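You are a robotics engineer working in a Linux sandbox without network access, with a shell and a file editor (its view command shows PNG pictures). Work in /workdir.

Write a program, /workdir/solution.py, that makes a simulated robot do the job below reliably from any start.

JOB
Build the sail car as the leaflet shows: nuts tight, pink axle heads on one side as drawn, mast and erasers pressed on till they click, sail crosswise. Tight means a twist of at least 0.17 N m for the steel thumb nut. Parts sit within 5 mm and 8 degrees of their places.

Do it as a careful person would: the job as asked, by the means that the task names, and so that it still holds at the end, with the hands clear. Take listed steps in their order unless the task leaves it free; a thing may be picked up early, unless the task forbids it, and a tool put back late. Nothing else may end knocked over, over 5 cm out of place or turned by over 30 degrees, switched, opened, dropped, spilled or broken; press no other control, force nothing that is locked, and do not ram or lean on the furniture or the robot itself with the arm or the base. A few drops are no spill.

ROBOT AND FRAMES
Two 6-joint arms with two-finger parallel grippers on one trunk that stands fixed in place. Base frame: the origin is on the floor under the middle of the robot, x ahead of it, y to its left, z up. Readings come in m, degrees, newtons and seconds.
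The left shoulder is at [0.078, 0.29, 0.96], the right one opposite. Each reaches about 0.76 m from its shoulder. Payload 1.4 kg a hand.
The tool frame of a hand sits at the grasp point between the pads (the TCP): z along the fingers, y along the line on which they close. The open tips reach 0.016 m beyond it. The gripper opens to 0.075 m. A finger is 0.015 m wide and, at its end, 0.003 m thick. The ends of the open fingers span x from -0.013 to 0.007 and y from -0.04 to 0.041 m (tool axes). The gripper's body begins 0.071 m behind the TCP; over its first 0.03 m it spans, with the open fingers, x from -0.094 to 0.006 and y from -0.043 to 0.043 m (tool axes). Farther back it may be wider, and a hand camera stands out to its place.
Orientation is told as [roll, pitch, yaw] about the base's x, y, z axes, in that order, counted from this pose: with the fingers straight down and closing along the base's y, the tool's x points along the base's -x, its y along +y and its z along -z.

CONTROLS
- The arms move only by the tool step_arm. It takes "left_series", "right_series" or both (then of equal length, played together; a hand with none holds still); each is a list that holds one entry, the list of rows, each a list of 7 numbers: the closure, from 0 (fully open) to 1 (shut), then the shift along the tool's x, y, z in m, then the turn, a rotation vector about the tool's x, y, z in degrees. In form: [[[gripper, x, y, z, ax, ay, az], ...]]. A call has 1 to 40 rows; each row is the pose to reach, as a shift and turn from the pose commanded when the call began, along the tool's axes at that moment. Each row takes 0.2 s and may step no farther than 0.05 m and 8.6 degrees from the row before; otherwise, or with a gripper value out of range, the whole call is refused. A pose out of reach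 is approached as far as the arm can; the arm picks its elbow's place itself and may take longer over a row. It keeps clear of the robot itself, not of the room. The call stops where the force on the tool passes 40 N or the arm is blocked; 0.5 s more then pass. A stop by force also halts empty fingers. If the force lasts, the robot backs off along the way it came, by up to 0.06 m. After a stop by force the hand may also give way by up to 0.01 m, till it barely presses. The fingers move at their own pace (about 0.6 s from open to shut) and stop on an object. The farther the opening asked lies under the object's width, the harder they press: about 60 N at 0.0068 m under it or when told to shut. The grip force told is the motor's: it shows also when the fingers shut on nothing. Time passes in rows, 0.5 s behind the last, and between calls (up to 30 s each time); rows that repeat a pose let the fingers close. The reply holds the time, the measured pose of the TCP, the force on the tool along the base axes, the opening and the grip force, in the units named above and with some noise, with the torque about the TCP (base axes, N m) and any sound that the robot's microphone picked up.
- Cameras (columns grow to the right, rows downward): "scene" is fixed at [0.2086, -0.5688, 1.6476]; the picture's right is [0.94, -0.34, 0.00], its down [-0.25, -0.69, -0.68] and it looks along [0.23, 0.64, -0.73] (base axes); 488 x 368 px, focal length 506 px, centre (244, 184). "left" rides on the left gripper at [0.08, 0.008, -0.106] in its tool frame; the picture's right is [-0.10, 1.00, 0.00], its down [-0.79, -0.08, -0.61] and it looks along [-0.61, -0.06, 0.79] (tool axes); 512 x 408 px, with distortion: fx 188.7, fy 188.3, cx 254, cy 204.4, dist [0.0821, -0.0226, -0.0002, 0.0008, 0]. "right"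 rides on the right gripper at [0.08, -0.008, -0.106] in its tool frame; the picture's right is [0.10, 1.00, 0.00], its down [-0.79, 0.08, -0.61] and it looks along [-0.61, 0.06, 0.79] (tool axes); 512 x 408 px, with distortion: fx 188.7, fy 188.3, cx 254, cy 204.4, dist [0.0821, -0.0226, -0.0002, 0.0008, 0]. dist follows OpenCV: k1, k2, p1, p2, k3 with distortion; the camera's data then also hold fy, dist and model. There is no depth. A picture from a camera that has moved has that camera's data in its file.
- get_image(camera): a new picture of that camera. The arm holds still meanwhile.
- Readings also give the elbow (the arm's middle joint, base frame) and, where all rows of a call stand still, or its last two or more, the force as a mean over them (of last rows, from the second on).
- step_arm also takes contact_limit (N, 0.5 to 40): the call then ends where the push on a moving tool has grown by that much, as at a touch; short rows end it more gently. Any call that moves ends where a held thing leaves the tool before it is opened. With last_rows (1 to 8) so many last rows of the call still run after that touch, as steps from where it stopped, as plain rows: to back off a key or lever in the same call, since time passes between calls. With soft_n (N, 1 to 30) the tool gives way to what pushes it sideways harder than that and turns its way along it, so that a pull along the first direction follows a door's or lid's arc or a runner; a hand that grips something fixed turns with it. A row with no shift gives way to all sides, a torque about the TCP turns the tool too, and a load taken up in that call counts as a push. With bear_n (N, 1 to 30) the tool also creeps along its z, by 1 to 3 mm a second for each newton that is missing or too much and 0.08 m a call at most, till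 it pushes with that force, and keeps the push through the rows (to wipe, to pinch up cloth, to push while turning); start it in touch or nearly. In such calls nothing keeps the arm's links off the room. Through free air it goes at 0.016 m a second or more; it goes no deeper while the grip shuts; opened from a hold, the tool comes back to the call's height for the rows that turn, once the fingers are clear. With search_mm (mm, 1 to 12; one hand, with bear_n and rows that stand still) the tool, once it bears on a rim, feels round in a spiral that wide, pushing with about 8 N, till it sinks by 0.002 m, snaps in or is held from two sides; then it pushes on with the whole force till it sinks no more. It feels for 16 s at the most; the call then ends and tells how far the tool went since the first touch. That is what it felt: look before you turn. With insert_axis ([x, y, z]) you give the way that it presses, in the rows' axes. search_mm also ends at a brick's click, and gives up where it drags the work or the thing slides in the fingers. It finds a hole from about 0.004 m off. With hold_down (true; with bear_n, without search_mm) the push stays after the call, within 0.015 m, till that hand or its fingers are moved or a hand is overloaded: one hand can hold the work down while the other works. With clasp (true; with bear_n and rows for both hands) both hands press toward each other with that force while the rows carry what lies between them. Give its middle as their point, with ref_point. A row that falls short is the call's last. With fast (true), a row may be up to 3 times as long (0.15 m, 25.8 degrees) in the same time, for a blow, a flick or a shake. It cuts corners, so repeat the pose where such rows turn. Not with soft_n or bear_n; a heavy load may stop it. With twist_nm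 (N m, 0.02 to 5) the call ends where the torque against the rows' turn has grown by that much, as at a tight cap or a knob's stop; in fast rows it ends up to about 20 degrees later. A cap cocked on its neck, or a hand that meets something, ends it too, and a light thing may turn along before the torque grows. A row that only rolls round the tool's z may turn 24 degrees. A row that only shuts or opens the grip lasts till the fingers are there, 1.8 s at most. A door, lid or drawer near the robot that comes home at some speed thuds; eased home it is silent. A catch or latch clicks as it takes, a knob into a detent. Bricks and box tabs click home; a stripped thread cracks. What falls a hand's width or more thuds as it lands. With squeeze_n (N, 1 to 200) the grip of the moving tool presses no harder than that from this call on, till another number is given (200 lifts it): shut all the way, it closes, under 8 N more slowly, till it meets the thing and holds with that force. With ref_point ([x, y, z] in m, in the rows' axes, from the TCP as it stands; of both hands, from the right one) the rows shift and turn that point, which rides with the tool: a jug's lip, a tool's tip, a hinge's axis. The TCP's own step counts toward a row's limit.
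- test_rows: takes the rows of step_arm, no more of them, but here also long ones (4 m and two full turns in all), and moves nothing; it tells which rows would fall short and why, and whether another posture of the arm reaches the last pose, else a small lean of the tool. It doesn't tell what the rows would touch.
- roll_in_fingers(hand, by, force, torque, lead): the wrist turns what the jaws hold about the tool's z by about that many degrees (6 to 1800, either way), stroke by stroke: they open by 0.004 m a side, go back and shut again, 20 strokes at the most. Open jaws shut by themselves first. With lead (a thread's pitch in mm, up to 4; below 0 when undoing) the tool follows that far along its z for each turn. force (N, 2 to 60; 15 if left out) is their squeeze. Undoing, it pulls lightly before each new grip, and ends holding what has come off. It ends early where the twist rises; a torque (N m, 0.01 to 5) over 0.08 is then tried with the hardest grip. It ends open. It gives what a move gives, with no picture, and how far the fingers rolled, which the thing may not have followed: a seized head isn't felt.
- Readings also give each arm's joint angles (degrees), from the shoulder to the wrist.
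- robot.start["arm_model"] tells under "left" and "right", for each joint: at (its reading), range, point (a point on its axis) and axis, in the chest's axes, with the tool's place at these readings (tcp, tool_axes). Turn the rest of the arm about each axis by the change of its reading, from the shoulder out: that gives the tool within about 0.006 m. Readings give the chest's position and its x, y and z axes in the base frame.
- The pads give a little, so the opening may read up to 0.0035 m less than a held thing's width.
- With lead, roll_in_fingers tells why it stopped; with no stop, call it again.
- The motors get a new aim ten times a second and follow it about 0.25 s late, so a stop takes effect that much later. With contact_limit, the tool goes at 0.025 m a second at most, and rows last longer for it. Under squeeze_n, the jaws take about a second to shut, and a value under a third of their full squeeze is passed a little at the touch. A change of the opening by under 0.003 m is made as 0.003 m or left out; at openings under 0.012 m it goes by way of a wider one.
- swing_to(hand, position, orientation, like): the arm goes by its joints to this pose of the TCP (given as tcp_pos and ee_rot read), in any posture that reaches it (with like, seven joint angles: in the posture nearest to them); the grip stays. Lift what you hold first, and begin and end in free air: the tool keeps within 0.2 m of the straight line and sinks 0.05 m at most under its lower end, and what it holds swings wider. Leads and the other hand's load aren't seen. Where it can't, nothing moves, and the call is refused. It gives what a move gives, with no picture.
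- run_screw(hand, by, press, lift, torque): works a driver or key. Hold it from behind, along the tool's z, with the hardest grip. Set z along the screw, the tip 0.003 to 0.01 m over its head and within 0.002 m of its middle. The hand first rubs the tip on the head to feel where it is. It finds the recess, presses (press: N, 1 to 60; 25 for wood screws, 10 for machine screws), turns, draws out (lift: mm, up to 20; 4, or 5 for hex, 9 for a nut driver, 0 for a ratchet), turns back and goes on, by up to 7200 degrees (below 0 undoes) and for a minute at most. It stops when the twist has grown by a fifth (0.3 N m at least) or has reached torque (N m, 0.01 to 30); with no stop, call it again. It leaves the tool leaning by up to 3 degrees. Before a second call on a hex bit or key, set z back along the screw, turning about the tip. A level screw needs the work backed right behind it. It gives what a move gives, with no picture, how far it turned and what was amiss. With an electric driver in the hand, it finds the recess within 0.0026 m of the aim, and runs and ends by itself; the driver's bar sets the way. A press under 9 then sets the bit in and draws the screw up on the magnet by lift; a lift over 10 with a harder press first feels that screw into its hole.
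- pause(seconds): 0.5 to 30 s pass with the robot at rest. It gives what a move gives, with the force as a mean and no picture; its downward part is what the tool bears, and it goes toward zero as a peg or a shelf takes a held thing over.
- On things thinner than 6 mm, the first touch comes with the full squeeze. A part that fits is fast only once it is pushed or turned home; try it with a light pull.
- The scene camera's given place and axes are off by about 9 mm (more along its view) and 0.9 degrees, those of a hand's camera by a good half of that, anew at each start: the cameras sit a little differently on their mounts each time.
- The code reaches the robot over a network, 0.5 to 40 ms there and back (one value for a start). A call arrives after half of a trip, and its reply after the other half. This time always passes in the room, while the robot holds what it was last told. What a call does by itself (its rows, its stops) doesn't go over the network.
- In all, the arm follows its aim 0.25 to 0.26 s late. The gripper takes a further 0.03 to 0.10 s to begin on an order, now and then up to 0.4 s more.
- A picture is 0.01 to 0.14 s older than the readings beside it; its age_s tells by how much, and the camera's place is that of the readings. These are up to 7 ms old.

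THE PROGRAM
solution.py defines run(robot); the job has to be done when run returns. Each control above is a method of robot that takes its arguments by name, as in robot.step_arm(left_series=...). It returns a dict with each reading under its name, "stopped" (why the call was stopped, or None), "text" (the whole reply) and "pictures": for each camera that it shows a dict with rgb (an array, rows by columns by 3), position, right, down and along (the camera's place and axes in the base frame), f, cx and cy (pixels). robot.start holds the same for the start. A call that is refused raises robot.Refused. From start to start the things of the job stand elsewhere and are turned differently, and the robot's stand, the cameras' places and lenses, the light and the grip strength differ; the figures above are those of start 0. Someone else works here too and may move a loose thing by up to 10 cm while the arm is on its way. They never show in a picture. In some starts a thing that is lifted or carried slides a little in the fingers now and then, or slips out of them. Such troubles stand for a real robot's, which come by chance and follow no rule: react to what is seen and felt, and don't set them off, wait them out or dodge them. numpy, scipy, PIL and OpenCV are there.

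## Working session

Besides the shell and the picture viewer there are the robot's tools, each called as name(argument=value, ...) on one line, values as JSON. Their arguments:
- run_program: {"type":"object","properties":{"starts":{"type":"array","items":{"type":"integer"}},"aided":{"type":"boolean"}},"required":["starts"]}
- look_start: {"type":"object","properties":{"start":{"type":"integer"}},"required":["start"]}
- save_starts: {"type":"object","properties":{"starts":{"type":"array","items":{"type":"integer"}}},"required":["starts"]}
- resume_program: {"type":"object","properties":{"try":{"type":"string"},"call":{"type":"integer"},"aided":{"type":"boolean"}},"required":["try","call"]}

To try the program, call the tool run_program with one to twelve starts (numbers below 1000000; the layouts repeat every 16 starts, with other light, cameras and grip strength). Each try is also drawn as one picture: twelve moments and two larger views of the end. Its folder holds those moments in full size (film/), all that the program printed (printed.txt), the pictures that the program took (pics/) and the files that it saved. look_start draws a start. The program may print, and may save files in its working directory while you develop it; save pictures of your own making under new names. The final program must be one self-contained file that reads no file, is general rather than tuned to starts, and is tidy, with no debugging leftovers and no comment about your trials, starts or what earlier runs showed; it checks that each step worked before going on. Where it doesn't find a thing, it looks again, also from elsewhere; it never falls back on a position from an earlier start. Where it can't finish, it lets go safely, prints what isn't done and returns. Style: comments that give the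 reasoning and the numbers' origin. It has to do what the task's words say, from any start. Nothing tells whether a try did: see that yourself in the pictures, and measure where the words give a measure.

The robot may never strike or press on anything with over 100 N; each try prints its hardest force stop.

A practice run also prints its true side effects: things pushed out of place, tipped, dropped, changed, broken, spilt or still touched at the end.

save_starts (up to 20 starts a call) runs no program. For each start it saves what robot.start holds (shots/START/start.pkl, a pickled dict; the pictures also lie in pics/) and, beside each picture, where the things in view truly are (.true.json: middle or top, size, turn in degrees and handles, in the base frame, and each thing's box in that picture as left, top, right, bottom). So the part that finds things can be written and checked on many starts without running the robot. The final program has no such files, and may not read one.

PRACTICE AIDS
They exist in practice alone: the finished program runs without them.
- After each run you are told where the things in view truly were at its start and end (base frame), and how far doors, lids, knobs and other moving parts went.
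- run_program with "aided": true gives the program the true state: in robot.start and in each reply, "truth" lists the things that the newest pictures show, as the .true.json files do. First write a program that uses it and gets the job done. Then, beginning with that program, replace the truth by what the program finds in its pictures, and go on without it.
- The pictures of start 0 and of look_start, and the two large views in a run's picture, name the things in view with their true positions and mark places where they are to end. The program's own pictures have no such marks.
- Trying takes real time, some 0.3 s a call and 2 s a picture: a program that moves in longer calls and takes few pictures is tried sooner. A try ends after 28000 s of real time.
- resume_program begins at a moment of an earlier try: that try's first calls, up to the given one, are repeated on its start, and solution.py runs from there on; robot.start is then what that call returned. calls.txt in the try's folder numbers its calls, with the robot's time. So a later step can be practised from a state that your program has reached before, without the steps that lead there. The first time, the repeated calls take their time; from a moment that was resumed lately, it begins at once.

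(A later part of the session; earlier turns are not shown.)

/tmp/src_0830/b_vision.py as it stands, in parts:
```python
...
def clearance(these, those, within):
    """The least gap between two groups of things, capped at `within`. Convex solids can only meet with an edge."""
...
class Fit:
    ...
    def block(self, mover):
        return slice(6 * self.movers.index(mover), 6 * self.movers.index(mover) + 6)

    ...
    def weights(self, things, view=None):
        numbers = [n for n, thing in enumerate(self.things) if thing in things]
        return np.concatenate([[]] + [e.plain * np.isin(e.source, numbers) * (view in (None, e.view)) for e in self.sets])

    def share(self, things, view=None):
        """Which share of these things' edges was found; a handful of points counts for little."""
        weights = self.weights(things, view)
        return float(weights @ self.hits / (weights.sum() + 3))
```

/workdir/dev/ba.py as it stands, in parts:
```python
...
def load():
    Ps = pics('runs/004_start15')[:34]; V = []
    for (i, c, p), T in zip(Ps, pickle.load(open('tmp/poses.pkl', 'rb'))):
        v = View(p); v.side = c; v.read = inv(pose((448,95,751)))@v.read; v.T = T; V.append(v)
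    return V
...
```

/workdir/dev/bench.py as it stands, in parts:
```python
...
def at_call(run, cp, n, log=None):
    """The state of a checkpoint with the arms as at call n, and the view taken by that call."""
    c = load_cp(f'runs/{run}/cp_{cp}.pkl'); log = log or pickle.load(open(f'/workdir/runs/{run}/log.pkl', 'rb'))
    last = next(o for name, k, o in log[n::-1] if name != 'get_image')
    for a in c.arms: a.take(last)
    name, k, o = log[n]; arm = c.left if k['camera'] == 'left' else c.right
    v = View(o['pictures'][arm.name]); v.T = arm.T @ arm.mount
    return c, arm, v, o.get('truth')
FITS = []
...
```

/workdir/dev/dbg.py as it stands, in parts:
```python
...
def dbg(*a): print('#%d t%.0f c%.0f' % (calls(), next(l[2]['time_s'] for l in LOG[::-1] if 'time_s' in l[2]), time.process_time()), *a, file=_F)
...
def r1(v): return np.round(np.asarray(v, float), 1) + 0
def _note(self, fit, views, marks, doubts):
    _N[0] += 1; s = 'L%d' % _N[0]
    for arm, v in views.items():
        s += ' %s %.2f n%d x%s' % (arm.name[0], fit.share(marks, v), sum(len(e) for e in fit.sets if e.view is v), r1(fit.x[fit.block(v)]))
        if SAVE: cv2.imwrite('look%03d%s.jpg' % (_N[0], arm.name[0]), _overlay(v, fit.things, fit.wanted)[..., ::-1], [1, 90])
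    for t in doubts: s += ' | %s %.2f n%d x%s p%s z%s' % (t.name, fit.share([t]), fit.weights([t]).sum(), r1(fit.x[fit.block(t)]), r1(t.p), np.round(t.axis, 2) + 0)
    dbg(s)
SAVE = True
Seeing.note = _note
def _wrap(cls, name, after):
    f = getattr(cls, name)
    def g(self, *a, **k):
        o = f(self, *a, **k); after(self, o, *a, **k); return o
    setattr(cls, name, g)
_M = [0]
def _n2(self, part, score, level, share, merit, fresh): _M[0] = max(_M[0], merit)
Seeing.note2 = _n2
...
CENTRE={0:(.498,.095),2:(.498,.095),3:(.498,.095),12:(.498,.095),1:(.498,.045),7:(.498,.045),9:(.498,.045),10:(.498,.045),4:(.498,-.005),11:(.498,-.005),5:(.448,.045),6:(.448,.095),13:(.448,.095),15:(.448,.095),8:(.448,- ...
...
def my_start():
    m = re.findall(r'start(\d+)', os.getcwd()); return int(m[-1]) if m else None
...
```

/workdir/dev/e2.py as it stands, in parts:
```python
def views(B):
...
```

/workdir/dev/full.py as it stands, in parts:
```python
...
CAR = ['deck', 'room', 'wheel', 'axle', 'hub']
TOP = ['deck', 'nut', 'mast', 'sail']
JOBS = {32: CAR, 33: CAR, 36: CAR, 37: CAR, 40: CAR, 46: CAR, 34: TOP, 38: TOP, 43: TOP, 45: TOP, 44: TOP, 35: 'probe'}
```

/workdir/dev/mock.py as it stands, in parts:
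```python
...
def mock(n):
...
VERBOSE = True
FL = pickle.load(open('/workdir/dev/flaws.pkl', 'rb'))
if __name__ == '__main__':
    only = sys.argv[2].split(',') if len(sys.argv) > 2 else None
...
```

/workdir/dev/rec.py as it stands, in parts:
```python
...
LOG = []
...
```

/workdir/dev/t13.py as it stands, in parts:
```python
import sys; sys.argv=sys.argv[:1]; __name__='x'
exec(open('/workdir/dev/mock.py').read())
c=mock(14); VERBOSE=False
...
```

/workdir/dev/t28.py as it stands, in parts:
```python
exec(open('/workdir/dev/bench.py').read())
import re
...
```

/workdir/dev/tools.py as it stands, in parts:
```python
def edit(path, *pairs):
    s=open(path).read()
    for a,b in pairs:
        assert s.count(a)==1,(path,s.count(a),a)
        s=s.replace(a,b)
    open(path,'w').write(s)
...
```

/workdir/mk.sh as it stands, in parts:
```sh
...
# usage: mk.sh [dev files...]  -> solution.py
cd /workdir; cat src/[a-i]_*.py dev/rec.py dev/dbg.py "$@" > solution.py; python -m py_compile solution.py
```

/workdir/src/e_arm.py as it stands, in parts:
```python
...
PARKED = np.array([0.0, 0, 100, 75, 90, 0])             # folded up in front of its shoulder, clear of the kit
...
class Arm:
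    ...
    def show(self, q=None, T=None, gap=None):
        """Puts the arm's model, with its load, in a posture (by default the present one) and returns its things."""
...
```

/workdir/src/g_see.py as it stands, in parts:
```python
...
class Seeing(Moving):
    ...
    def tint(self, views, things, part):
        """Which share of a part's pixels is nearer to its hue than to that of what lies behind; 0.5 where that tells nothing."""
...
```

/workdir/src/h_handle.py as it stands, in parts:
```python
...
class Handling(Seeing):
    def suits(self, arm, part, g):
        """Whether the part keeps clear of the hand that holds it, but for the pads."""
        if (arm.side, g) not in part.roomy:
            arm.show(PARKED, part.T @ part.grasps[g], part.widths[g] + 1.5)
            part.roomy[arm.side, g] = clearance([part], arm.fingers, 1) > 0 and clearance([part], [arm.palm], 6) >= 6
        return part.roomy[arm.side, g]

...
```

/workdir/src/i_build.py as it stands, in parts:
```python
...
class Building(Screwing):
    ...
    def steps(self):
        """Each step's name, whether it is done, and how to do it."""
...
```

```bash
cd /workdir && cat src/e_arm.py src/f_move.py
```

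```text
# ---------------------------------------------------------------------------------------------
# An arm: where its hand truly is, and how it has to be told to get somewhere.
# ---------------------------------------------------------------------------------------------

STIFFNESS = np.array([80.0, 80, 80, 10, 10, 10])        # N m a radian that a joint trails its aim
FRICTION = np.array([0.17, 0.3, 0.17, 0.27, 0.27, 0.24])    # degrees that a moving joint trails for friction
PARKED = np.array([0.0, 0, 100, 75, 90, 0])             # folded up in front of its shoulder, clear of the kit


class Trouble(Exception):
    """Something has gone otherwise than planned."""


class NoWay(Trouble):
    """No clear way was found; nothing has moved."""


class Slip(Trouble):
    """What the pads held has slid between them, or out."""


class Flaws:
    """
    The readings miss the hand by some mm and degrees. Nearly all of that comes from the joints' zeros, their
    sag under the arm's weight, the board's place and the camera's mount. These 24 numbers are fitted to the
    places that the camera has found for the hand. What is left over is passed on to postures near by.
    """
    PRIOR = np.r_[[2.5] * 6, 0.01, 0.2, 0.3, 0.8, 0.8, 0.5, 20, 20, 4, 0.3, 0.3, 2, 0.5, 0.5, 0.5, 0.2, 0.2, 0.2] ** 2
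    NEAR, ANEW = spread(0.7, 0.7, 0.7, 0.12, 0.12, 0.12), spread(0.25, 0.25, 0.25, 0.05, 0.05, 0.05)

    def __init__(self, side, chest):
        self.side, self.chest, self.x, self.fixes = side, chest, np.zeros(24), []
        self.postures, self.weights = np.zeros((0, 6)), np.zeros((0, 6))
        self.slopes, self.inverse = np.zeros((0, 24)), np.zeros((0, 0))

    @property
    def base(self):
        """The chest's pose in the board's frame."""
        return nudge(self.x[12:18]) @ self.chest

    def weight(self, q):
        """The torques, in N m, of about a kilogram each at the elbow, the wrist and the gripper."""
        points, axes, T = chain(q, self.side)
        levers = np.array([points[2], points[3], apply(T, (-40, 0, -130))])[:, None] - points
        return -0.00981 * (np.cross(axes, levers)[..., 2] * (np.arange(6) < [[2], [3], [6]])).sum(0)

    def bent(self, q):
        return q + self.x[:6] + self.x[6:12] * self.weight(q)

    def likeness(self, q):
        return np.exp(-0.5 * (((q - self.postures) / [15, 15, 20, 25, 25, 40]) ** 2).sum(1))

    def tip(self, q):
        return nudge(self.x[18:] + self.NEAR @ (self.likeness(q) @ self.weights))

    def pose(self, q):
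        """The tool's true pose at these readings."""
        return self.base @ chain(self.bent(q), self.side)[2] @ self.tip(q)

    def joints(self, T):
        """The readings at which the tool truly has this pose."""
        q = solve_joints(inv(self.base) @ T, self.side)[0]
        for _ in range(2):
            q = q + solve_joints(inv(self.base) @ T @ inv(self.tip(q)), self.side)[0] - self.bent(q)
        return q

    def many_joints(self, T):
        """The same, roughly, for many poses; and the reach that is left to the arm as it is told."""
        q, spare = solve_joints(inv(self.base) @ T, self.side)
        typical = np.array([0.0, 40, 80, 40, 90, 0])
        q = q + typical - self.bent(typical)
        told = (UPPER + FORE) * (1 - np.cos(np.radians(np.maximum(q[..., 2] - BEND, 0)) / 2))
        return q, np.minimum(spare, told)

    def slope(self, q):
        """The tool's pose without the part passed on, and how it goes with each of the 24 numbers."""
        bent = self.bent(q)
        flange = chain(bent, self.side)[2]
        T = self.base @ flange @ nudge(self.x[18:])
        J = block_diag(flange[:3, :3].T, flange[:3, :3].T) @ jacobian(bent, self.side)
        board = block_diag(T[:3, :3].T, T[:3, :3].T)
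        board[:3, 3:] = T[:3, :3].T @ np.radians(np.cross(np.eye(3), T[:3, 3])).T
        return T, np.c_[J, J * self.weight(q), board, np.eye(6)]

    def learn(self, q, T, doubt):
        self.fixes = self.fixes[-44:] + [(q, T, doubt)]
        self.postures = np.array([fix[0] for fix in self.fixes])
        rest = np.kron([self.likeness(q) for q in self.postures], self.NEAR)
        rest += block_diag(*[fix[2] + self.ANEW for fix in self.fixes])
        for _ in range(3 if len(self.fixes) < 4 else 1):
            poses, slopes = zip(*[self.slope(q) for q in self.postures])
            self.slopes = np.vstack(slopes)
            misses = np.concatenate([offset(T, fix[1]) for T, fix in zip(poses, self.fixes)])
            self.inverse = np.linalg.inv(self.slopes * self.PRIOR @ self.slopes.T + rest)
            weights = self.inverse @ (misses + self.slopes @ self.x)
            self.x, self.weights = self.PRIOR * (weights @ self.slopes), weights.reshape(-1, 6)

    def doubt(self, q):
        """The covariance of pose(q), in the tool's frame."""
        slope = self.slope(q)[1]
        shared = slope * self.PRIOR @ self.slopes.T + np.kron(self.likeness(q), self.NEAR)
        return slope * self.PRIOR @ slope.T + self.NEAR + self.ANEW - shared @ self.inverse @ shared.T


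class Arm:
    """
    q: the joints as read. aim: as last told. T: the tool's true pose. load, hold, width: the part in the hand,
    its pose in the tool and its width between the pads. engaged: it sits on or in its mate, and can be let go.
    shunned: the postures in which the present step has gone wrong. cast: its camera's colour cast.
    """

    def __init__(self, name, start):
        self.name, self.side = name, 1 if name == 'left' else -1
        self.chest = pose(1000 * np.asarray(start['chest position']), np.array(start['chest axes']).T)
        self.flaws = Flaws(self.side, self.chest)
        self.palm, self.fingers = make_palm(self.side), [make_finger(-1), make_finger(1)]
        self.links = [make_link(FORE, 34), make_link(WRIST - 10, 36), make_link(0, 38)]
        self.hand = [self.palm] + self.fingers
        self.load, self.hold, self.width, self.engaged, self.shunned = None, None, 0, False, []
        self.take(start)
        self.aim, self.droop, self.opening, self.cast = self.q, np.zeros(6), FULL_GAP, np.zeros(3)
        self.mount = inv(self.read) @ View(start['pictures'][name]).T

    def take(self, reply):
        R = Rotation.from_euler('xyz', reply[self.name + '_ee_rot'], degrees=True).as_matrix() @ DOWN
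        self.read = pose(1000 * np.asarray(reply[self.name + '_tcp_pos']), R)
        self.q = solve_joints(inv(self.chest) @ self.read, self.side)[0]
        self.gap = 1000 * reply[self.name + '_finger_gap']
        self.refresh()

    def refresh(self):
        self.T = self.flaws.pose(self.q)
        self.show()

    def show(self, q=None, T=None, gap=None):
        """Puts the arm's model, with its load, in a posture (by default the present one) and returns its things."""
        if q is None:
            q, T = self.q, self.T
        points, _, flange = chain(self.flaws.bent(q), self.side)
        base = self.flaws.base
        points, T = apply(base, points), base @ flange if T is None else T
        self.palm.T = T
        for finger, outward in zip(self.fingers, (-1, 1)):
            finger.T = T @ pose(outward * (self.gap if gap is None else gap) / 2 * Y)
        for link, a, b in zip(self.links, points[2:], points[3:]):
            link.T = along(a, b - a)
        if self.load:
            self.load.T = T @ self.hold
        return self.things

    @property
    def things(self):
        return self.hand + self.links + ([self.load] if self.load else [])

    def rows(self, aims):
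        """step_arm's rows for a series of joint aims."""
        origin, closure = chain(self.aim, self.side)[2], float(np.clip(1 - self.opening / FULL_GAP, 0, 1))
        steps = [offset(origin, chain(q, self.side)[2]) for q in aims]
        return [[closure, *map(float, step[:3] / 1000), *map(float, step[3:])] for step in steps]

    def paced(self, corners, pace=45.0, degrees=8.0):
        """Joint aims, a row apart, through the corners; a row goes `pace` mm or so many degrees at the most."""
        corners = np.array(corners)
        fine = np.vstack([corners[:1]] + [np.linspace(a, b, 2 + int(np.abs(b - a).max() / 3))[1:]
                                          for a, b in zip(corners, corners[1:])])
        poses = [chain(q, self.side)[2] for q in fine]
        steps = np.array([offset(A, B) for A, B in zip(poses, poses[1:])])
        lengths = np.maximum(np.linalg.norm(steps[:, :3], axis=1) / pace, np.linalg.norm(steps[:, 3:], axis=1) / degrees)
        way = np.r_[0, np.cumsum(lengths + 1e-9)]
        # A soft arm swings, so the speed builds up and dies down over two rows.
        for n in itertools.count(1):
            speed = np.minimum(1, np.minimum(np.arange(1, n + 1), np.arange(n, 0, -1)) / 2.5)
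            if speed.sum() >= way[-1]:
                at = np.cumsum(speed) / speed.sum() * way[-1]
                return list(np.array([np.interp(at, way, column) for column in fine.T]).T)

    def strain(self, q, force, at):
        """By how many degrees the joints' aims must lead, for a point `at` of the tool to push with this force."""
        J = jacobian(self.flaws.bent(q), self.side, at)[:3]
        return np.degrees(np.degrees(J.T @ (self.flaws.base[:3, :3].T @ force)) / 1000 / STIFFNESS)

    def give(self, q, way, at):
        """By how many mm the tool's aim must lead for each newton of a push along `way`."""
        return np.linalg.norm(jacobian(q, self.side)[:3] @ self.strain(q, way, at))

    def unease(self, T):
        """For many tool poses: how awkward each is (infinite out of reach), and the joints."""
        q, spare = self.flaws.many_joints(T)
        margin = np.minimum(q - LOWEST, HIGHEST - q).min(-1)
        cost = (np.maximum(45 - spare, 0) / 20) ** 2 + (np.maximum(20 - margin, 0) / 10) ** 2
        cost += ((q[..., 4] - 90) / 70) ** 2 + (q[..., 5] / 150) ** 2
        for posture in self.shunned:
            cost += 3 * np.exp(-(((q - posture) / [8, 8, 12, 15, 15, 25]) ** 2).sum(-1))
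        # A nearly straight arm sticks: it needs 10 mm to spare, which bends the elbow by 22 degrees.
        return np.where((spare > 10) & (margin > 4), cost, np.inf), q

    def calibrate(self, views):
        """Finds the camera's place on the hand from the outline of the open fingers."""
        points, runs = [], []
        for finger, corners in OUTLINE:
            corners = (np.array(corners) + finger * FULL_GAP / 2 * Y) * [1, self.side, 1]
            for a, b in zip(corners, corners[1:]):
                for share in np.linspace(0.08, 0.92, 4 + int(np.linalg.norm(b - a) / 2)):
                    points.append(a + share * (b - a))
                    runs.append(unit(b - a))
        points, runs = apply(inv(self.mount), points), np.array(runs) @ self.mount[:3, :3]
        run = views[0].pixels(points + 0.1 * runs) - views[0].pixels(points)
        dark_to_light = np.tile(weigh(np.full(3, 0.9)), (len(points), 1))
        sets = [Edges(view, points, self.side * unit(run[:, ::-1] * [-1, 1]), dark_to_light, np.ones(len(points)))
                for view in views]
        doubt = spread(3.5, 3.5, 5.5, 0.35, 0.35, 0.35)     # as the task gives it: 5 mm and half a degree
        start = guess(sets, lambda shifts, turns: [v.pixels((points - shifts[:, None]) @ turns) for v in views], doubt)
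        x, _, hits = settle(lambda x: [v.pixels(apply(inv(nudge(x)), points)) for v in views], sets,
                            np.linalg.inv(doubt), (4, 3, 2, 1.5), start)
        if hits.mean() > 0.6:
            self.mount = self.mount @ nudge(x)
        return hits.mean() > 0.6


# ---------------------------------------------------------------------------------------------
# Moving among the things.
# ---------------------------------------------------------------------------------------------

class Moving:
    """The two arms, the things on the table, and the ways to move the one among the other."""

    def __init__(self, robot):
        self.robot, self.random = robot, np.random.default_rng(1)
        self.left, self.right = self.arms = Arm('left', robot.start), Arm('right', robot.start)
        self.board, self.table, self.shelf, self.chassis = make_board(), make_table(), make_shelf(), make_chassis()
        self.deck, self.mast, self.sail = make_deck(), make_mast(), make_sail()
        self.nuts = [make_nut(), make_nut()]
        self.wheels = [make_wheel(x, y) for x, y in WHEEL_STORES]
        self.axles = [make_axle(x) for x in AXLE_STORES]
        self.hubs = [make_eraser('hub eraser', WHITE, along((x, y + 18.2, 8.3), -Y)) for x, y in HUB_STORES]
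        self.cap = make_eraser('mast eraser', ORANGE, None)
        self.parts = [self.deck, *self.nuts, *self.wheels, *self.axles, *self.hubs, self.mast, self.sail, self.cap]

    def other(self, arm):
        return self.right if arm is self.left else self.left

    def holder(self, part):
        return next((arm for arm in self.arms if arm.load is part), None)

    def standing(self, but=()):
        """The things whose places are known and that no hand holds."""
        loads = [arm.load for arm in self.arms]
        things = [self.board, self.table, self.shelf, self.chassis] + [p for p in self.parts if p.known]
        self.shelf.T = self.right.flaws.base
        return [thing for thing in things if thing not in loads and thing not in but]

    def everything(self):
        return self.standing() + self.left.things + self.right.things

    def call(self, control, **arguments):
        try:
            reply = getattr(self.robot, control)(**arguments)
        except self.robot.Refused as reason:
            raise NoWay(str(reason))
        sounds = ' '.join(line for line in reply['text'].splitlines() if line.startswith('heard'))
        for arm in self.arms:
            arm.take(reply)
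            if arm.engaged and arm.load in [*self.hubs, self.mast, self.cap] and ('snap' in sounds or 'click' in sounds):
                arm.load.fast = True
        return reply

    def anchor(self, arm):
        """Rows count from the pose last told, which no reading gives; swing_to tells the arm a known one."""
        for _ in range(2):
            aim = arm.q
            rot = Rotation.from_matrix(arm.read[:3, :3] @ DOWN).as_euler('xyz', degrees=True)
            try:
                self.call('swing_to', hand=arm.name, position=list(arm.read[:3, 3] / 1000), orientation=list(rot))
                break
            except NoWay:
                # It doesn't set out from the edge of what the robot allows, so the aim is first led back by rows.
                self.call('step_arm', **{arm.name + '_series': [arm.rows(arm.paced([arm.aim, aim]))]})
            finally:
                arm.aim = aim

    def send(self, series, **options):
        """Plays each arm's joint aims, a row each."""
        limit = 3 if options.get('fast') else 1
        for arm, aims in series.items():
            series[arm] = []
            for a, b in zip([arm.aim] + aims, aims):
                step = offset(chain(a, arm.side)[2], chain(b, arm.side)[2])
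                n = 1 + int(max(np.linalg.norm(step[:3]) / 48, np.linalg.norm(step[3:]) / 8.3) / limit)
                series[arm] += list(np.linspace(a, b, n + (n > 1) + 1)[1:])
        length = max(map(len, series.values()))
        for first in range(0, length, 40):
            part = {arm: (aims + aims[-1:] * length)[first:min(first + 40, length)] for arm, aims in series.items()}
            reply = self.call('step_arm', **{arm.name + '_series': [arm.rows(aims)] for arm, aims in part.items()}, **options)
            stopped, short = reply['stopped'], re.search(r'out of reach.*?row (\d+)', reply['text'])
            for arm, aims in part.items():
                arm.aim = arm.q if stopped else ([arm.aim] + aims)[int(short[1]) - 1 if short else -1]
                if stopped or short:
                    self.anchor(arm)
            if stopped or short:
                raise (Slip if 'left the tool' in (stopped or '') else Trouble)(stopped or 'a pose was out of reach')

    def grip(self, arm, opening, squeeze=None):
        arm.opening = opening
        self.send({arm: [arm.aim]}, **({'squeeze_n': float(squeeze)} if squeeze else {}))

    def follow(self, arm, corners, pace, free=True, push=None):
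        """Takes the joints through these readings. Each aim leads by the joint's friction and droop, and for the load's push."""
        leads = [FRICTION * np.clip((b - a) / 0.2, -1, 1) for a, b in zip([arm.q] + corners, corners)]
        aims = [q + lead + arm.droop for q, lead in zip(corners, leads)]
        if push is not None:
            aims = [aim + arm.strain(q, push, arm.hold[:3, 3]) for aim, q in zip(aims, corners)]
        self.send({arm: arm.paced([arm.aim] + aims, pace, min(8, pace / 3))})
        if free:
            arm.droop = arm.droop + 0.3 * np.clip(corners[-1] - arm.q, -1, 1)

    def glide(self, arm, T, pace=14.0, free=True, push=None):
        """Moves the tool in a straight line. free: nothing is going to be touched."""
        step = offset(arm.T, T)
        n = 1 + int(np.linalg.norm(step[:3]) / 25 + np.linalg.norm(step[3:]) / 8)
        self.follow(arm, [arm.flaws.joints(between(arm.T, T, (i + 1) / n)) for i in range(n)], pace, free, push)

    def home_in(self, arm, T, at, tolerance, slack=None, tries=5):
        """
        The joints stick and slip, so a move ends a mm or two off. This corrects the aims till the tool's point
        `at` is within the tolerance of where pose T has it; along the direction `slack` it may be 2.5 times that.
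        """
        care = np.eye(3) if slack is None else np.eye(3) - 0.6 * np.outer(slack, slack)
        for left in range(tries, -1, -1):
            miss, tilt = care @ (apply(T, at) - apply(arm.T, at)), turn_of(T @ inv(arm.T))
            if not left and np.linalg.norm(miss) > tolerance + 4:
                raise Trouble('something holds the %s hand up' % arm.name)
            if not left or np.linalg.norm(miss) < tolerance and np.linalg.norm(tilt) < 1.5:
                return
            R = arm.flaws.base[:3, :3]
            J = block_diag(care @ R, 0.7 * R) @ jacobian(arm.flaws.bent(arm.q), arm.side, at)
            step = np.linalg.solve(J.T @ J + 0.5 * np.eye(6), J.T @ np.r_[miss, 0.7 * tilt])
            bound = 2.5 * FRICTION + np.abs(step)
            self.send({arm: [arm.q + arm.droop + np.clip(arm.aim + 0.9 * step - arm.q - arm.droop, -bound, bound)]})

    def room(self, arm, q, within, but=(), alone=False):
        """How far the arm with its load would be from everything else at these joint readings."""
        things = self.standing(but) + ([] if alone else self.other(arm).things)
        gap = clearance(arm.show(q, None, max(arm.gap, arm.opening)), things, within)
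        arm.show()
        return gap

    def passable(self, arm, a, b, ends, but):
        """Whether the joints' straight way from a to b is clear: by 18 mm, or less near the trip's tight ends."""
        length, share = np.abs(b - a) @ [9, 9, 8, 4.5, 4, 2.2] / 1.6 + 1e-6, 0.0      # about the mm that the hand goes
        while share < 1:
            q = a + share * (b - a)
            p = chain(q, arm.side)[2][:3, 3]
            need = min([18] + [gap + 0.12 * np.linalg.norm(p - end) for end, gap in ends])
            gap = self.room(arm, q, need + 30, but)
            if gap < need:
                return False
            share += max(8, gap - need / 2) / length
        return True

    def route(self, arm, start, goal, but=()):
        """The joint readings on the shortest clear way to the goal, over stops on high or, failing those, at random."""
        ends = [(chain(q, arm.side)[2][:3, 3], 0.6 * self.room(arm, q, 30, but) - 1.5) for q in (start, goal)]
        # Leaning the upper arm back lifts the hand; bending the elbow with it draws the hand in as well.
        lifts = [np.array([0, -back, bend, -bend / 2, 0, 0]) for back, bend in ((4, 0), (10, 0), (20, 5), (25, 25))]
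        fresh = [PARKED] + [q + lift for q in (start, goal, (start + goal) / 2) for lift in lifts]
        fresh += [arm.flaws.joints(shifted(arm.flaws.pose(q), rise * Z)) for q in (start, goal) for rise in (40, 110)]
        stops, tried = [start, goal], {}
        for scatter in (5, 10, 15, 20):
            stops += [q for q in fresh if (q > LOWEST + 2).all() and (q < HIGHEST - 2).all() and self.room(arm, q, 10, but) >= 10]
            lengths = 4 + np.abs(np.array(stops)[:, None] - stops) @ [1, 1, 1, 0.5, 0.5, 0.5]
            while len(tried) < 40 * scatter:
                for (i, j), clear in tried.items():
                    lengths[i, j] = lengths[j, i] = lengths[i, j] if clear else np.inf
                onward, way = dijkstra(lengths, indices=1, return_predecessors=True)[1], [0]
                if onward[0] < 0:
                    break
                while way[-1] != 1:
                    way.append(onward[way[-1]])
                for i, j in sorted(zip(way, way[1:]), key=lambda leg: lengths[leg]):
                    if (i, j) not in tried:
                        tried[i, j] = self.passable(arm, stops[i], stops[j], ends, but)
                    if not tried[i, j]:
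                        break
                else:
                    return [stops[i] for i in way[1:]]
            fresh = [q + scatter * self.random.normal(size=6) * [0.7, 0.7, 1, 2, 2, 2] for q in (start, goal) for _ in range(25)]
        raise NoWay('no free way for the %s hand' % arm.name)

    def travel(self, arm, goal, but=()):
        """Takes the arm round the things to a tool pose or to joint readings."""
        self.follow(arm, self.route(arm, arm.q, arm.flaws.joints(goal) if goal.ndim == 2 else goal, but), 45)

    def park(self, arm):
        if np.abs(arm.q - PARKED).max() > 5 and not arm.load:
            self.travel(arm, PARKED)
```

```bash
cd /workdir && cat src/g_see.py
```

```text
# ---------------------------------------------------------------------------------------------
# Finding the board, the hands and the parts.
# ---------------------------------------------------------------------------------------------

SEEN = 0.42     # a thing counts as seen where this share of its edges is found; chance gives up to 0.35


def hues(rgb):
    tones = tone(rgb)
    return (tones - tones.mean(-1, keepdims=True)).astype(np.float32)


class Seeing(Moving):

    def shoot(self, arm):
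        view = View(self.robot.get_image(camera=arm.name)['pictures'][arm.name])
        view.T, view.arm = arm.T @ arm.mount, arm
        return view

    def find_board(self, views):
        """Lays the pictures flat on the board's level and slides the kit's plan over them. Returns its pose."""
        cell = 5.0
        floor = np.dstack(np.broadcast_arrays(np.arange(100, 900, cell)[:, None], np.arange(-700, 800, cell), BOARD_HEIGHT))
        flat = np.zeros(floor.shape, np.float32)
        for view in views:
            px = view.project(floor)
            colours = hues(view.sample(px, view.rgb).clip(0, 255)) - np.median(hues(view.rgb[::4, ::4]), axis=(0, 1))
            flat += np.clip(colours, -0.3, 0.3) * view.inside(px)[..., None]
        xs, ys = np.arange(-250, 251, cell), np.arange(-450, 451, cell)
        eye, points = 5000 * Z, np.dstack(np.broadcast_arrays(xs[:, None], ys, 0.0)).reshape(-1, 3)
        plan = hues(render(self.standing([self.shelf]), eye, unit(points - eye))[1]).reshape(len(xs), len(ys), 3)
        near = ((np.abs(xs) < 185)[:, None] & (np.abs(ys) < 390))
        plan = (plan - plan[near].mean(0)) * near[..., None]
        best = (-np.inf,)
        for yaw in range(-30, 31, 3):
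            turned_plan = cv2.warpAffine(plan, cv2.getRotationMatrix2D((len(ys) // 2, len(xs) // 2), yaw, 1), plan.shape[1::-1])
            _, score, _, (j, i) = cv2.minMaxLoc(cv2.matchTemplate(flat, turned_plan, cv2.TM_CCORR))
            best = max(best, (score, i, j, yaw))
        _, i, j, yaw = best
        return pose(floor[i + len(xs) // 2, j + len(ys) // 2], spin(2, yaw))

    def survey(self):
        """Finds the board, each camera's mount and the first true place of each hand."""
        starts = {name: View(picture) for name, picture in self.robot.start['pictures'].items()}
        evidence = list(starts.values())
        for arm in self.arms:
            self.anchor(arm)
        for arm in self.arms:
            views, calibrated = [starts[arm.name]], False
            for x, y, distance in ((-90, 70, 290), (-20, 130, 340), (-60, 0, 380), (0, 200, 300)):
                if not self.left.flaws.fixes:
                    board = self.find_board(evidence)
                    for each in self.arms:
                        each.flaws.chest = inv(board) @ each.chest
                        each.refresh()
                try:
                    self.watch(arm, [(x, arm.side * y, 0)], distance, room=50)
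                except NoWay:
                    continue
                view = self.shoot(arm)
                views.append(view)
                evidence.append(copy.copy(view))
                evidence[-1].T = arm.read @ arm.mount
                calibrated = calibrated or arm.calibrate(views)
                view.T = arm.T @ arm.mount
                if calibrated and self.study({arm: view})[arm]:
                    self.hunt_all(view)
                    self.park(arm)
                    break
            else:
                raise Trouble('the %s hand finds no kit board' % arm.name)

    def study(self, views, doubts=None, again=False):
        """
        Fits the hands' views and the things in `doubts` (thing: covariance), and the hands learn where they are.
        Tells for each arm and thing how much of it was seen; 0 if too little, and then it stays as it was.
        again: the views have just been studied. Of many guesses one often does better by chance, by up to 0.2.
        """
        loose, riders, doubts = {}, {}, doubts or {}
        for arm, view in views.items():
            loose[view] = arm.T, 2 * arm.flaws.doubt(arm.q)
            riders.update({thing: view for thing in arm.hand + [arm.load] * bool(arm.load)})
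        holders = {arm.load: arm for arm in self.arms}
        for thing, doubt in doubts.items():
            loose[thing] = holders[thing].T @ pose(10 * Z) if thing in holders else pose(thing.centre), doubt
        things = self.standing(doubts) + [t for t in doubts if t not in holders] + self.left.things + self.right.things
        marks = [self.board, self.chassis] + [p for p in self.parts if p.stored and p not in doubts]
        fit = Fit(list(views.values()), things, marks + list(doubts), loose, riders)
        shares = {thing: fit.share([thing]) for thing in doubts}
        shares.update({arm: fit.share(marks, view) for arm, view in views.items()})
        seen = {key: share * (share > max(SEEN, self.shares[key] + 0.2 if again else 0)) for key, share in shares.items()}
        for arm, view in views.items():
            if seen[arm]:
                self.balance(view, things)
        for thing in doubts:
            tint = self.tint(views.values(), things, thing)
            if not seen[thing] or tint < 0.3:
                # With too few edges, its colours may still show that it is where it was taken to be.
                rider = riders.get(thing)
                thing.T = (rider.T @ inv(fit.homes[rider]) if rider else np.eye(4)) @ fit.homes[thing]
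                seen[thing] = SEEN * (not again and self.tint(views.values(), things, thing) > 0.7)
            elif thing in holders:
                holders[thing].hold = inv(holders[thing].palm.T) @ thing.T
        self.note(fit, views, marks, doubts, seen)
        for part in marks[2:]:
            if fit.weights([part]).sum() > 15 and fit.share([part]) < 0.25 < fit.share(marks) - 0.3:
                if self.tint(views.values(), things, part) < 0.4:
                    part.lose()
        for arm, view in views.items():
            if seen[arm]:
                arm.flaws.learn(arm.q, view.T @ inv(arm.mount), fit.doubt(view))
        for arm in self.arms:
            arm.refresh()
        self.views, self.shares = views, shares
        return seen

    def colours(self, view, things, px):
        """At these pixels: the picture's hues, the model's hues, and the number of the thing that the model shows."""
        _, colour, owner = render(things, view.T[:3, 3], view.rays(px))
        return hues(view.rgb[px[:, 1], px[:, 0]]), hues(colour), owner

    def balance(self, view, things):
        """Takes the colour cast of the light and the camera from the board's bare top."""
        found, wanted, _ = self.colours(view, things, np.mgrid[:view.size[0]:16, :view.size[1]:16].reshape(2, -1).T)
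        bare = np.abs(wanted - hues(np.array(SLATE[0]))).max(1) < 0.01
        if bare.sum() > 60:
            view.arm.cast = np.median((found - wanted)[bare], axis=0)

    def tint(self, views, things, part):
        """Which share of a part's pixels is nearer to its hue than to that of what lies behind; 0.5 where that tells nothing."""
        votes = []
        for view in views:
            px = view.project(apply(part.T, part.wire))
            px = px[view.inside(px, -200)]
            if len(px) and part.solids[0].paint is not STEEL:
                grid = np.linspace(*np.clip([px.min(0), px.max(0)], 0, view.size - 1), 30).astype(int)
                px = np.unique(np.dstack(np.meshgrid(*grid.T)).reshape(-1, 2), axis=0)
                found, wanted, owner = self.colours(view, things, px)
                behind = self.colours(view, [thing for thing in things if thing is not part], px)[1]
                near, far, apart = np.linalg.norm([found - view.arm.cast - wanted, found - view.arm.cast - behind, wanted - behind], axis=2)
                votes += list((near < far)[(owner == things.index(part)) & (apart > 0.12)])
        return (sum(votes) + 3) / (len(votes) + 6)

    def note(self, *arguments):
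        pass

    def look(self, arms, doubts=None):
        return self.study({arm: self.shoot(arm) for arm in arms}, doubts)

    def scan(self, arms, part, likely, possible, mates=None):
        """Looks at a part, first within the `likely` covariance, and then for a better fit within the `possible` one."""
        seen = self.look(arms, {part: likely, **(mates or {})})
        if seen[part] < 0.75:
            for arm, view in self.views.items():
                view.T = arm.T @ arm.mount
            seen[part] = self.study(self.views, {part: possible}, again=True)[part] or seen[part]
        return seen

    def watch(self, arm, points, distance, across=None, room=22):
        """
        Takes a hand to where its camera sees the points from about that distance: from high up, or, given
        directions `across`, as squarely across them as it can.
        """
        points = np.array(points, float)
        # The fingers fill the lower half of the picture, so the points are put into the upper one.
        sights = unit([(x, y, 1) for x in (-0.45, 0, 0.45) for y in (-0.65, -0.35)])
        turns = np.array([spin(2, yaw) @ spin(0, roll) @ spin(1, -pitch) @ DOWN for yaw in range(-150, 151, 15)
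                          for pitch in range(-10, 71, 10) for roll in (-20, 0, 20)])
        poses = np.tile(np.eye(4), (len(turns), len(sights), 1, 1))
        lines = np.einsum('tij,sj->tsi', turns @ arm.mount[:3, :3], sights)
        poses[..., :3, :3] = turns[:, None]
        poses[..., :3, 3] = points.mean(0) - distance * lines - (turns @ arm.mount[:3, 3])[:, None]
        cost, q = arm.unease(poses)
        cost += np.abs(q - arm.q) @ [1, 1, 1, 0.5, 0.5, 0.5] / 100 + 2 * np.abs(sights[:, 0])
        cost += 3 * (1 + lines[..., 2]) if across is None else sum(8 * (lines @ unit(d)) ** 2 for d in across)
        cost += 30 * np.maximum(lines[..., 2] + 0.4, 0)       # looking down, it has the board in view as well
        cost[poses[..., 2, 3] < room + TIP] = np.inf
        for i in np.argsort(cost, axis=None)[:400]:
            i = np.unravel_index(i, cost.shape)
            eye = (poses[i] @ arm.mount)[:3, 3]
            if cost[i] == np.inf:
                break
            if self.room(arm, q[i], room) < room:
                continue
            far = render(self.standing() + self.other(arm).things + arm.show(q[i], poses[i]), eye, unit(points - eye))[0]
            arm.show()
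            if (far > np.linalg.norm(points - eye, axis=1) - 14).all():
                try:
                    return self.travel(arm, poses[i])
                except NoWay:
                    pass
        raise NoWay('no place from which the %s hand sees it' % arm.name)

    def floor(self, points):
        """The height of the flat top under the points on which a part could lie: the car's, the board's or the table's."""
        return np.where((np.abs(points[..., :2]) <= (80, 28)).all(-1), DECK_TOP if self.deck.fitted else CHASSIS_TOP, ground(points))

    def strays(self, view):
        """The view without the edges that the model accounts for, and the points where the others lie on a flat top."""
        things, eye = self.everything(), view.T[:3, 3]
        known = np.zeros(view.size[::-1], np.uint8)
        known[tuple(np.rint(view.project(edges_of(view, things, things, 1.5).points)).astype(int).T[::-1])] = 1
        unknown = 1 - cv2.dilate(known, cv2.getStructuringElement(cv2.MORPH_ELLIPSE, (5, 5))).reshape(-1, 1)
        rest = copy.copy(view)
        rest.known_slopes = {blur: view.slopes(blur) * unknown for blur in (1.2, 2.5)}
        steep = np.linalg.norm(rest.slopes(1.2), axis=1).reshape(known.shape)[::2, ::2] > 0.15
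        rays = view.rays(2 * np.argwhere(steep)[:, ::-1])
        far = np.minimum(render(things, eye, rays)[0], 1e4)
        points = eye + far[:, None] * rays
        return rest, points[(np.abs(points[:, 2] - self.floor(points)) < 0.5) & (far < 450)]

    def lies(self, part, view, spot):
        """Ways for the part to lie near a spot, each as (how well the picture agrees, pose, whether it is level)."""
        ways = [(spin(2, yaw) @ rest[:3, :3], None, 0) for rest in part.rests
                for yaw in ([0] if part.round and abs(rest[2, 2]) > 0.99 else range(0, 360, 15 if part.reach > 20 else 30))]
        # It may also hang from the board's edge down onto the table.
        for outward, edge in ((X, 150), (-X, 150), (Y, 350), (-Y, 350)):
            if abs(spot @ outward - edge) < 2 * part.reach:
                ways += [(turn(np.degrees(np.arcsin(-TABLE_TOP / span / part.reach)) * np.cross(Z, outward)) @ R, outward, edge)
                         for R, _, tilted in ways if not tilted and max(abs(R[2, 2]), abs(R[:, 2] @ outward)) > 0.8
                         for span in ((1.3, 0.96, 0.76) if abs(R[2, 2]) > 0.8 else (1.5,))]
        steps, found = np.linspace(-1, 1, 21) * (10 + 0.5 * part.reach), []
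        for R, outward, edge in ways:
            spots = spot + np.array([(x, y, 0) for x in steps for y in steps])
            wire = (part.wire - part.middle) @ R.T
            spots[:, 2] = (TABLE_TOP if edge else self.floor(spots)) - wire[:, 2].min()
            sunk = (self.floor(spots[:, None] + wire) - wire[:, 2]).max(1) - spots[:, 2]
            spots = spots[(sunk < 3) & (spots @ outward < edge + 0.75 * part.reach if edge else True)]
            if len(spots):
                part.T = pose(spots[np.linalg.norm(spots - spot, axis=1).argmin()] - R @ part.middle, R)
                edges = edges_of(view, [self.board, self.table, self.chassis, part] + [self.deck] * self.deck.fitted,
                                 [part], 2.5 + part.reach / 20)
                if len(edges) > 12:
                    scores = edges.agreement(view.project(edges.points - part.centre + spots[:, None]),
                                             1.2 if part.reach < 30 else 2.5)
                    found.append((scores.max(), shifted(part.T, spots[scores.argmax()] - part.centre), not edge))
        return found

    def hunt(self, view, part):
        """Looks for a part among the stray edges of a view and at its last place, and tells whether it is found."""
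        (rest, points), eye, last, found = self.strays(view), view.T[:3, 3], part.T, []
        points = points[::1 + len(points) // 1500]
        points = points + (eye - points) * part.rests[0][2, 3] / (eye[2] - points[:, 2:])
        near = np.linalg.norm(points[:, None] - points, axis=2) < part.reach
        best = 0.62, last, None       # the best of many tries has to be better than a single one
        for _ in range(8):
            if len(points) and near.sum(1).max() > 8:
                group = near[near.sum(1).argmax()].copy()
                found += sorted(self.lies(part, rest, points[group].mean(0)), key=lambda way: -way[0])[:3]
                near[:, group] = False
        for score, T, level in sorted(found, key=lambda way: -way[0])[:7] + [(np.inf, last, False)]:
            part.T, things = T, self.everything() + [part]
            if T is last or score > 0.2 and clearance([part], self.standing(), 1) > -5:
                doubt = LEVEL + spread(1, 1, 0, 0, 0, 6) if level else TILTED
                fit = Fit([view], things, [part], {part: (pose(part.centre), doubt)}, {})
                edges = edges_of(rest, things, [part])
                fresh = edges.agreement(view.project(edges.points)[None], 1.2)[0] if len(edges) else 0
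                tint = self.tint([view], things, part)
                merit = 0.7 * fit.share([part]) + 0.5 * fresh - 0.03 * (not level) + min(tint - 0.5, 0.25)
                self.note2(part, score, level, fit.share([part]), merit, fresh)
                if merit > best[0]:
                    best = merit, part.T, 2 * fit.doubt(part) + 0.1 * doubt
        part.T, part.known = best[1], best[2] is not None
        if part.known:
            part.doubt, part.sure = best[2], best[0] > 0.8 and np.linalg.norm(part.centre - eye) < 230
        return part.known

    def hunt_all(self, view):
        """Steel goes last: its edges may have any colour, so another part could pass for it."""
        missed = set()
        for part in sorted(self.parts, key=lambda part: part.name == 'nut'):
            if not part.known and part.name not in missed and not self.hunt(view, part):
                missed.add(part.name)

    def peer(self, point, distance):
        """Looks at a point with the nearer free hand, and for all parts that are missing."""
        for arm in sorted(self.arms, key=lambda arm: np.linalg.norm(apply(arm.flaws.base, ROOT * [1, arm.side, 1]) - point)):
            if not arm.load:
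                try:
                    self.park(self.other(arm))
                    self.watch(arm, [point], distance)
                except NoWay:
                    continue
                if self.look([arm])[arm]:
                    return self.hunt_all(self.views[arm])

    def seek(self, part):
        """Looks from one place after the other, beginning near the part's last one, and then from close by."""
        spots = [np.array([x, y, 0.0]) for x in (-140, 0, 130) for y in (-270, -90, 90, 270)]
        for spot in [None] + 2 * sorted(spots, key=lambda spot: np.linalg.norm(spot - part.centre)):
            if spot is not None:
                self.peer(spot, 250 + self.random.uniform(-40, 40))
            if part.known and not part.sure:
                part.lose()
                self.peer(part.centre, 160)
                part.sure = part.known and np.linalg.norm(part.centre - min(
                    (view.T[:3, 3] for view in self.views.values()), key=lambda eye: np.linalg.norm(eye - part.centre))) < 230
            if part.known and part.sure:
                return
        raise Trouble('the %s is nowhere to be seen' % part.name)

    def note2(self, *arguments):
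        pass
```

```bash
cd /workdir && cat > /tmp/d1.py <<'E'
import sys; sys.argv=['x']
src=open('/workdir/dev/mock.py').read().replace("if __name__ == '__main__':","if False:")
exec(src)
c=mock(16); VERBOSE=False
for name, done, step in c.steps():
    if 'axle' in name: break
    if not done and 'nut' not in name: step()
axle=c.axles[0]; arm=c.left
print('suits', [int(c.suits(arm,axle,g)) for g in range(len(axle.costs))])
for g in (0,5,30):
    arm.show(PARKED, axle.T@axle.grasps[g], axle.widths[g]+1.5)
    print(clearance([axle],arm.fingers,1), clearance([axle],[arm.palm],6))
E
timeout 300 python /tmp/d1.py; grep -n "def clearance" -A22 src/b_vision.py
```

```text
suits [0, 0, 0, 0, 0, 0, 0, 0, 0, 0, 0, 0, 0, 0, 0, 0, 0, 0, 0, 0, 0, 0, 0, 0, 0, 0, 0, 0, 0, 0, 0, 0, 0, 0, 0, 0, 0, 0, 0, 0, 0, 0, 0, 0, 0, 0, 0, 0, 0, 0, 0, 0, 0, 0, 0, 0, 0, 0, 0, 0, 0, 0, 0, 0, 0, 0, 0, 0, 0, 0, 0, 0, 0, 0, 0, 0, 0, 0, 0, 0, 0, 0, 0, 0, 0, 0, 0, 0, 0, 0, 0, 0, 0, 0, 0, 0, 0, 0, 0, 0, 0, 0, 0, 0, 0, 0, 0, 0, 0, 0, 0, 0, 0, 0, 0, 0, 0, 0, 0, 0, 0, 0, 0, 0, 0, 0, 0, 0, 0, 0, 0, 0]
-4.2377885225572164e-16 6
-7.616159737508694e-16 6
-2.232017553284681e-16 6
182:def clearance(these, those, within):
183-    """The least gap between two groups of things, capped at `within`. Convex solids can only meet with an edge."""
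184-    centres, reaches = np.array([b.centre for b in those]).reshape(-1, 3), np.array([b.reach for b in those])
185-    gap = within
186-    for a in these:
187-        wire = apply(a.T, a.wire)
188-        for i in np.flatnonzero(np.linalg.norm(centres - a.centre, axis=1) < reaches + a.reach + within):
189-            b = those[i]
190-            gap = min(gap, b.distance(wire, within), a.distance(apply(b.T, b.wire), within))
191-            if gap < -3:
192-                return gap
193-    return gap
194-
195-
196-def render(things, eye, rays, skip=None):
197-    """For each unit ray: the distance to the first solid, its colour, and the thing's number."""
198-    far, colour, owner = np.full(len(rays), np.inf), np.tile(BEYOND, (len(rays), 1)), np.full(len(rays), -1)
199-    for n, thing in enumerate(things):
200-        o, d = apply(inv(thing.T), eye), rays @ thing.T[:3, :3]
201-        to = thing.middles - o
202-        square = (to * to).sum(1) - thing.reaches ** 2
203-        near = (to @ d.T) > np.where(square > 0, np.sqrt(np.abs(square)), -np.inf)[:, None]
204-        if skip is not None:
```

```bash
cd /workdir && python - <<'E'
exec(open('dev/tools.py').read())
edit('src/h_handle.py',("part.widths[g] + 1.5)","part.widths[g] + 2)"))
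edit('dev/dbg.py',("def _note(self, fit, views, marks, doubts):","def _note(self, fit, views, marks, doubts, seen):"),
 ("    for t in doubts: s += ' | %s %.2f n%d x%s p%s z%s' % (t.name, fit.share([t]), fit.weights([t]).sum(), r1(fit.x[fit.block(t)]), r1(t.p), np.round(t.axis, 2) + 0)\n",
  "    for t in doubts: s += ' | %s %.2f/%.2f t%.2f n%d x%s p%s z%s%s' % (t.name, fit.share([t]), seen[t], self.tint(views.values(), fit.things, t), fit.weights([t]).sum(), r1(fit.x[fit.block(t)]), r1(t.p), np.round(t.axis, 2) + 0, _err(t))\n"),
 ("SAVE = True\n", '''SAVE = True
_TN = {'hub eraser': 'hub', 'mast eraser': 'orange', 'sail': 'card'}
def _err(t):
    """Aided runs only: how far the estimate is from the nearest true thing of that name in the last two pictures."""
    ts = [u for l in LOG[-2:] if l[0] == 'get_image' for u in l[2].get('truth', []) if _TN.get(t.name, t.name) in u['name']]
    if not ts: return ''
    ds = [t.centre - (np.array(u['centre']) - np.r_[CENTRE[my_start() % 16], .751]) * 1000 for u in ts]
    return ' E%s' % np.round(min(ds, key=np.linalg.norm)).astype(int)
'''))
edit('dev/bench.py',("v.T = arm.T @ arm.mount\n","v.T = arm.T @ arm.mount; v.arm = arm\n"))
edit('dev/full.py',("JOBS = {32: CAR, 33: CAR, 36: CAR, 37: CAR, 40: CAR, 46: CAR, 34: TOP, 38: TOP, 43: TOP, 45: TOP, 44: TOP, 35: 'probe'}","JOBS = {}"))
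E
python - <<'E'
import json
print(sorted({t['name'] for t in json.load(open('/workdir/shots/0/pics/000_scene.true.json'))['things']}))
E
(timeout 560 python dev/mock.py "range(16,24)" hub > /tmp/m1.txt 2>&1 &  timeout 560 python dev/mock.py "range(24,32)" hub > /tmp/m2.txt 2>&1; wait); grep -h "LAYOUT\|FAIL\|mm/N\|total" /tmp/m1.txt /tmp/m2.txt
```

```text
['blue car wheel', 'car chassis', 'green car deck', 'orange mast eraser', 'purple mast pencil', 'sail car kit board', 'steel thumb nut', 'striped card sail', 'white hub eraser', 'yellow axle pencil']
LAYOUT 16 0 (0.498, 0.095)
  FAIL the rear hub eraser no hand can take the axle where it sits
    press mm/N 6.3 5.3
total cpu 17 sim 566
LAYOUT 17 1 (0.498, 0.045)
  FAIL the rear hub eraser no hand can take the axle where it sits
    press mm/N 6.0 5.6
total cpu 33 sim 569
LAYOUT 18 2 (0.498, 0.095)
  FAIL the rear hub eraser no hand can take the axle where it sits
    press mm/N 6.3 5.4
total cpu 50 sim 558
LAYOUT 19 3 (0.498, 0.095)
  FAIL the rear hub eraser no hand can take the axle where it sits
    press mm/N 6.4 5.5
total cpu 68 sim 552
LAYOUT 20 4 (0.498, -0.005)
    press mm/N 4.1 5.0
    press mm/N 5.6 5.7
total cpu 82 sim 569
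LAYOUT 21 5 (0.448, 0.045)
  FAIL the rear hub eraser no hand can take the axle where it sits
  FAIL the front hub eraser no hand can take the axle where it sits
total cpu 99 sim 530
LAYOUT 22 6 (0.448, 0.095)
  FAIL the rear hub eraser no hand can take the axle where it sits
  FAIL the front hub eraser no hand can take the axle where it sits
total cpu 116 sim 526
LAYOUT 23 7 (0.498, 0.045)
  FAIL the rear hub eraser no hand can take the axle where it sits
    press mm/N 5.9 5.5
total cpu 134 sim 575
LAYOUT 24 8 (0.448, -0.005)
    press mm/N 3.4 4.9
    press mm/N 5.0 5.5
total cpu 17 sim 557
LAYOUT 25 9 (0.498, 0.045)
    press mm/N 5.6 4.2
    press mm/N 5.9 5.5
  FAIL the mast eraser no way to take the mast eraser to its place
total cpu 36 sim 551
LAYOUT 26 10 (0.498, 0.045)
  FAIL the rear hub eraser no hand can take the axle where it sits
    press mm/N 5.8 5.5
total cpu 53 sim 566
LAYOUT 27 11 (0.498, -0.005)
    press mm/N 3.8 5.1
    press mm/N 5.6 5.8
total cpu 67 sim 566
LAYOUT 28 12 (0.498, 0.095)
  FAIL the rear hub eraser no hand can take the axle where it sits
    press mm/N 6.3 5.5
total cpu 86 sim 545
LAYOUT 29 13 (0.448, 0.095)
    press mm/N 6.2 3.9
  FAIL the front hub eraser no hand can take the axle where it sits
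total cpu 116 sim 571
LAYOUT 30 14 (0.448, 0.145)
  FAIL the rear hub eraser no hand can take the axle where it sits
    press mm/N 6.4 4.7
total cpu 134 sim 518
LAYOUT 31 15 (0.448, 0.095)
    press mm/N 6.2 3.9
  FAIL the front hub eraser no hand can take the axle where it sits
total cpu 151 sim 514
```

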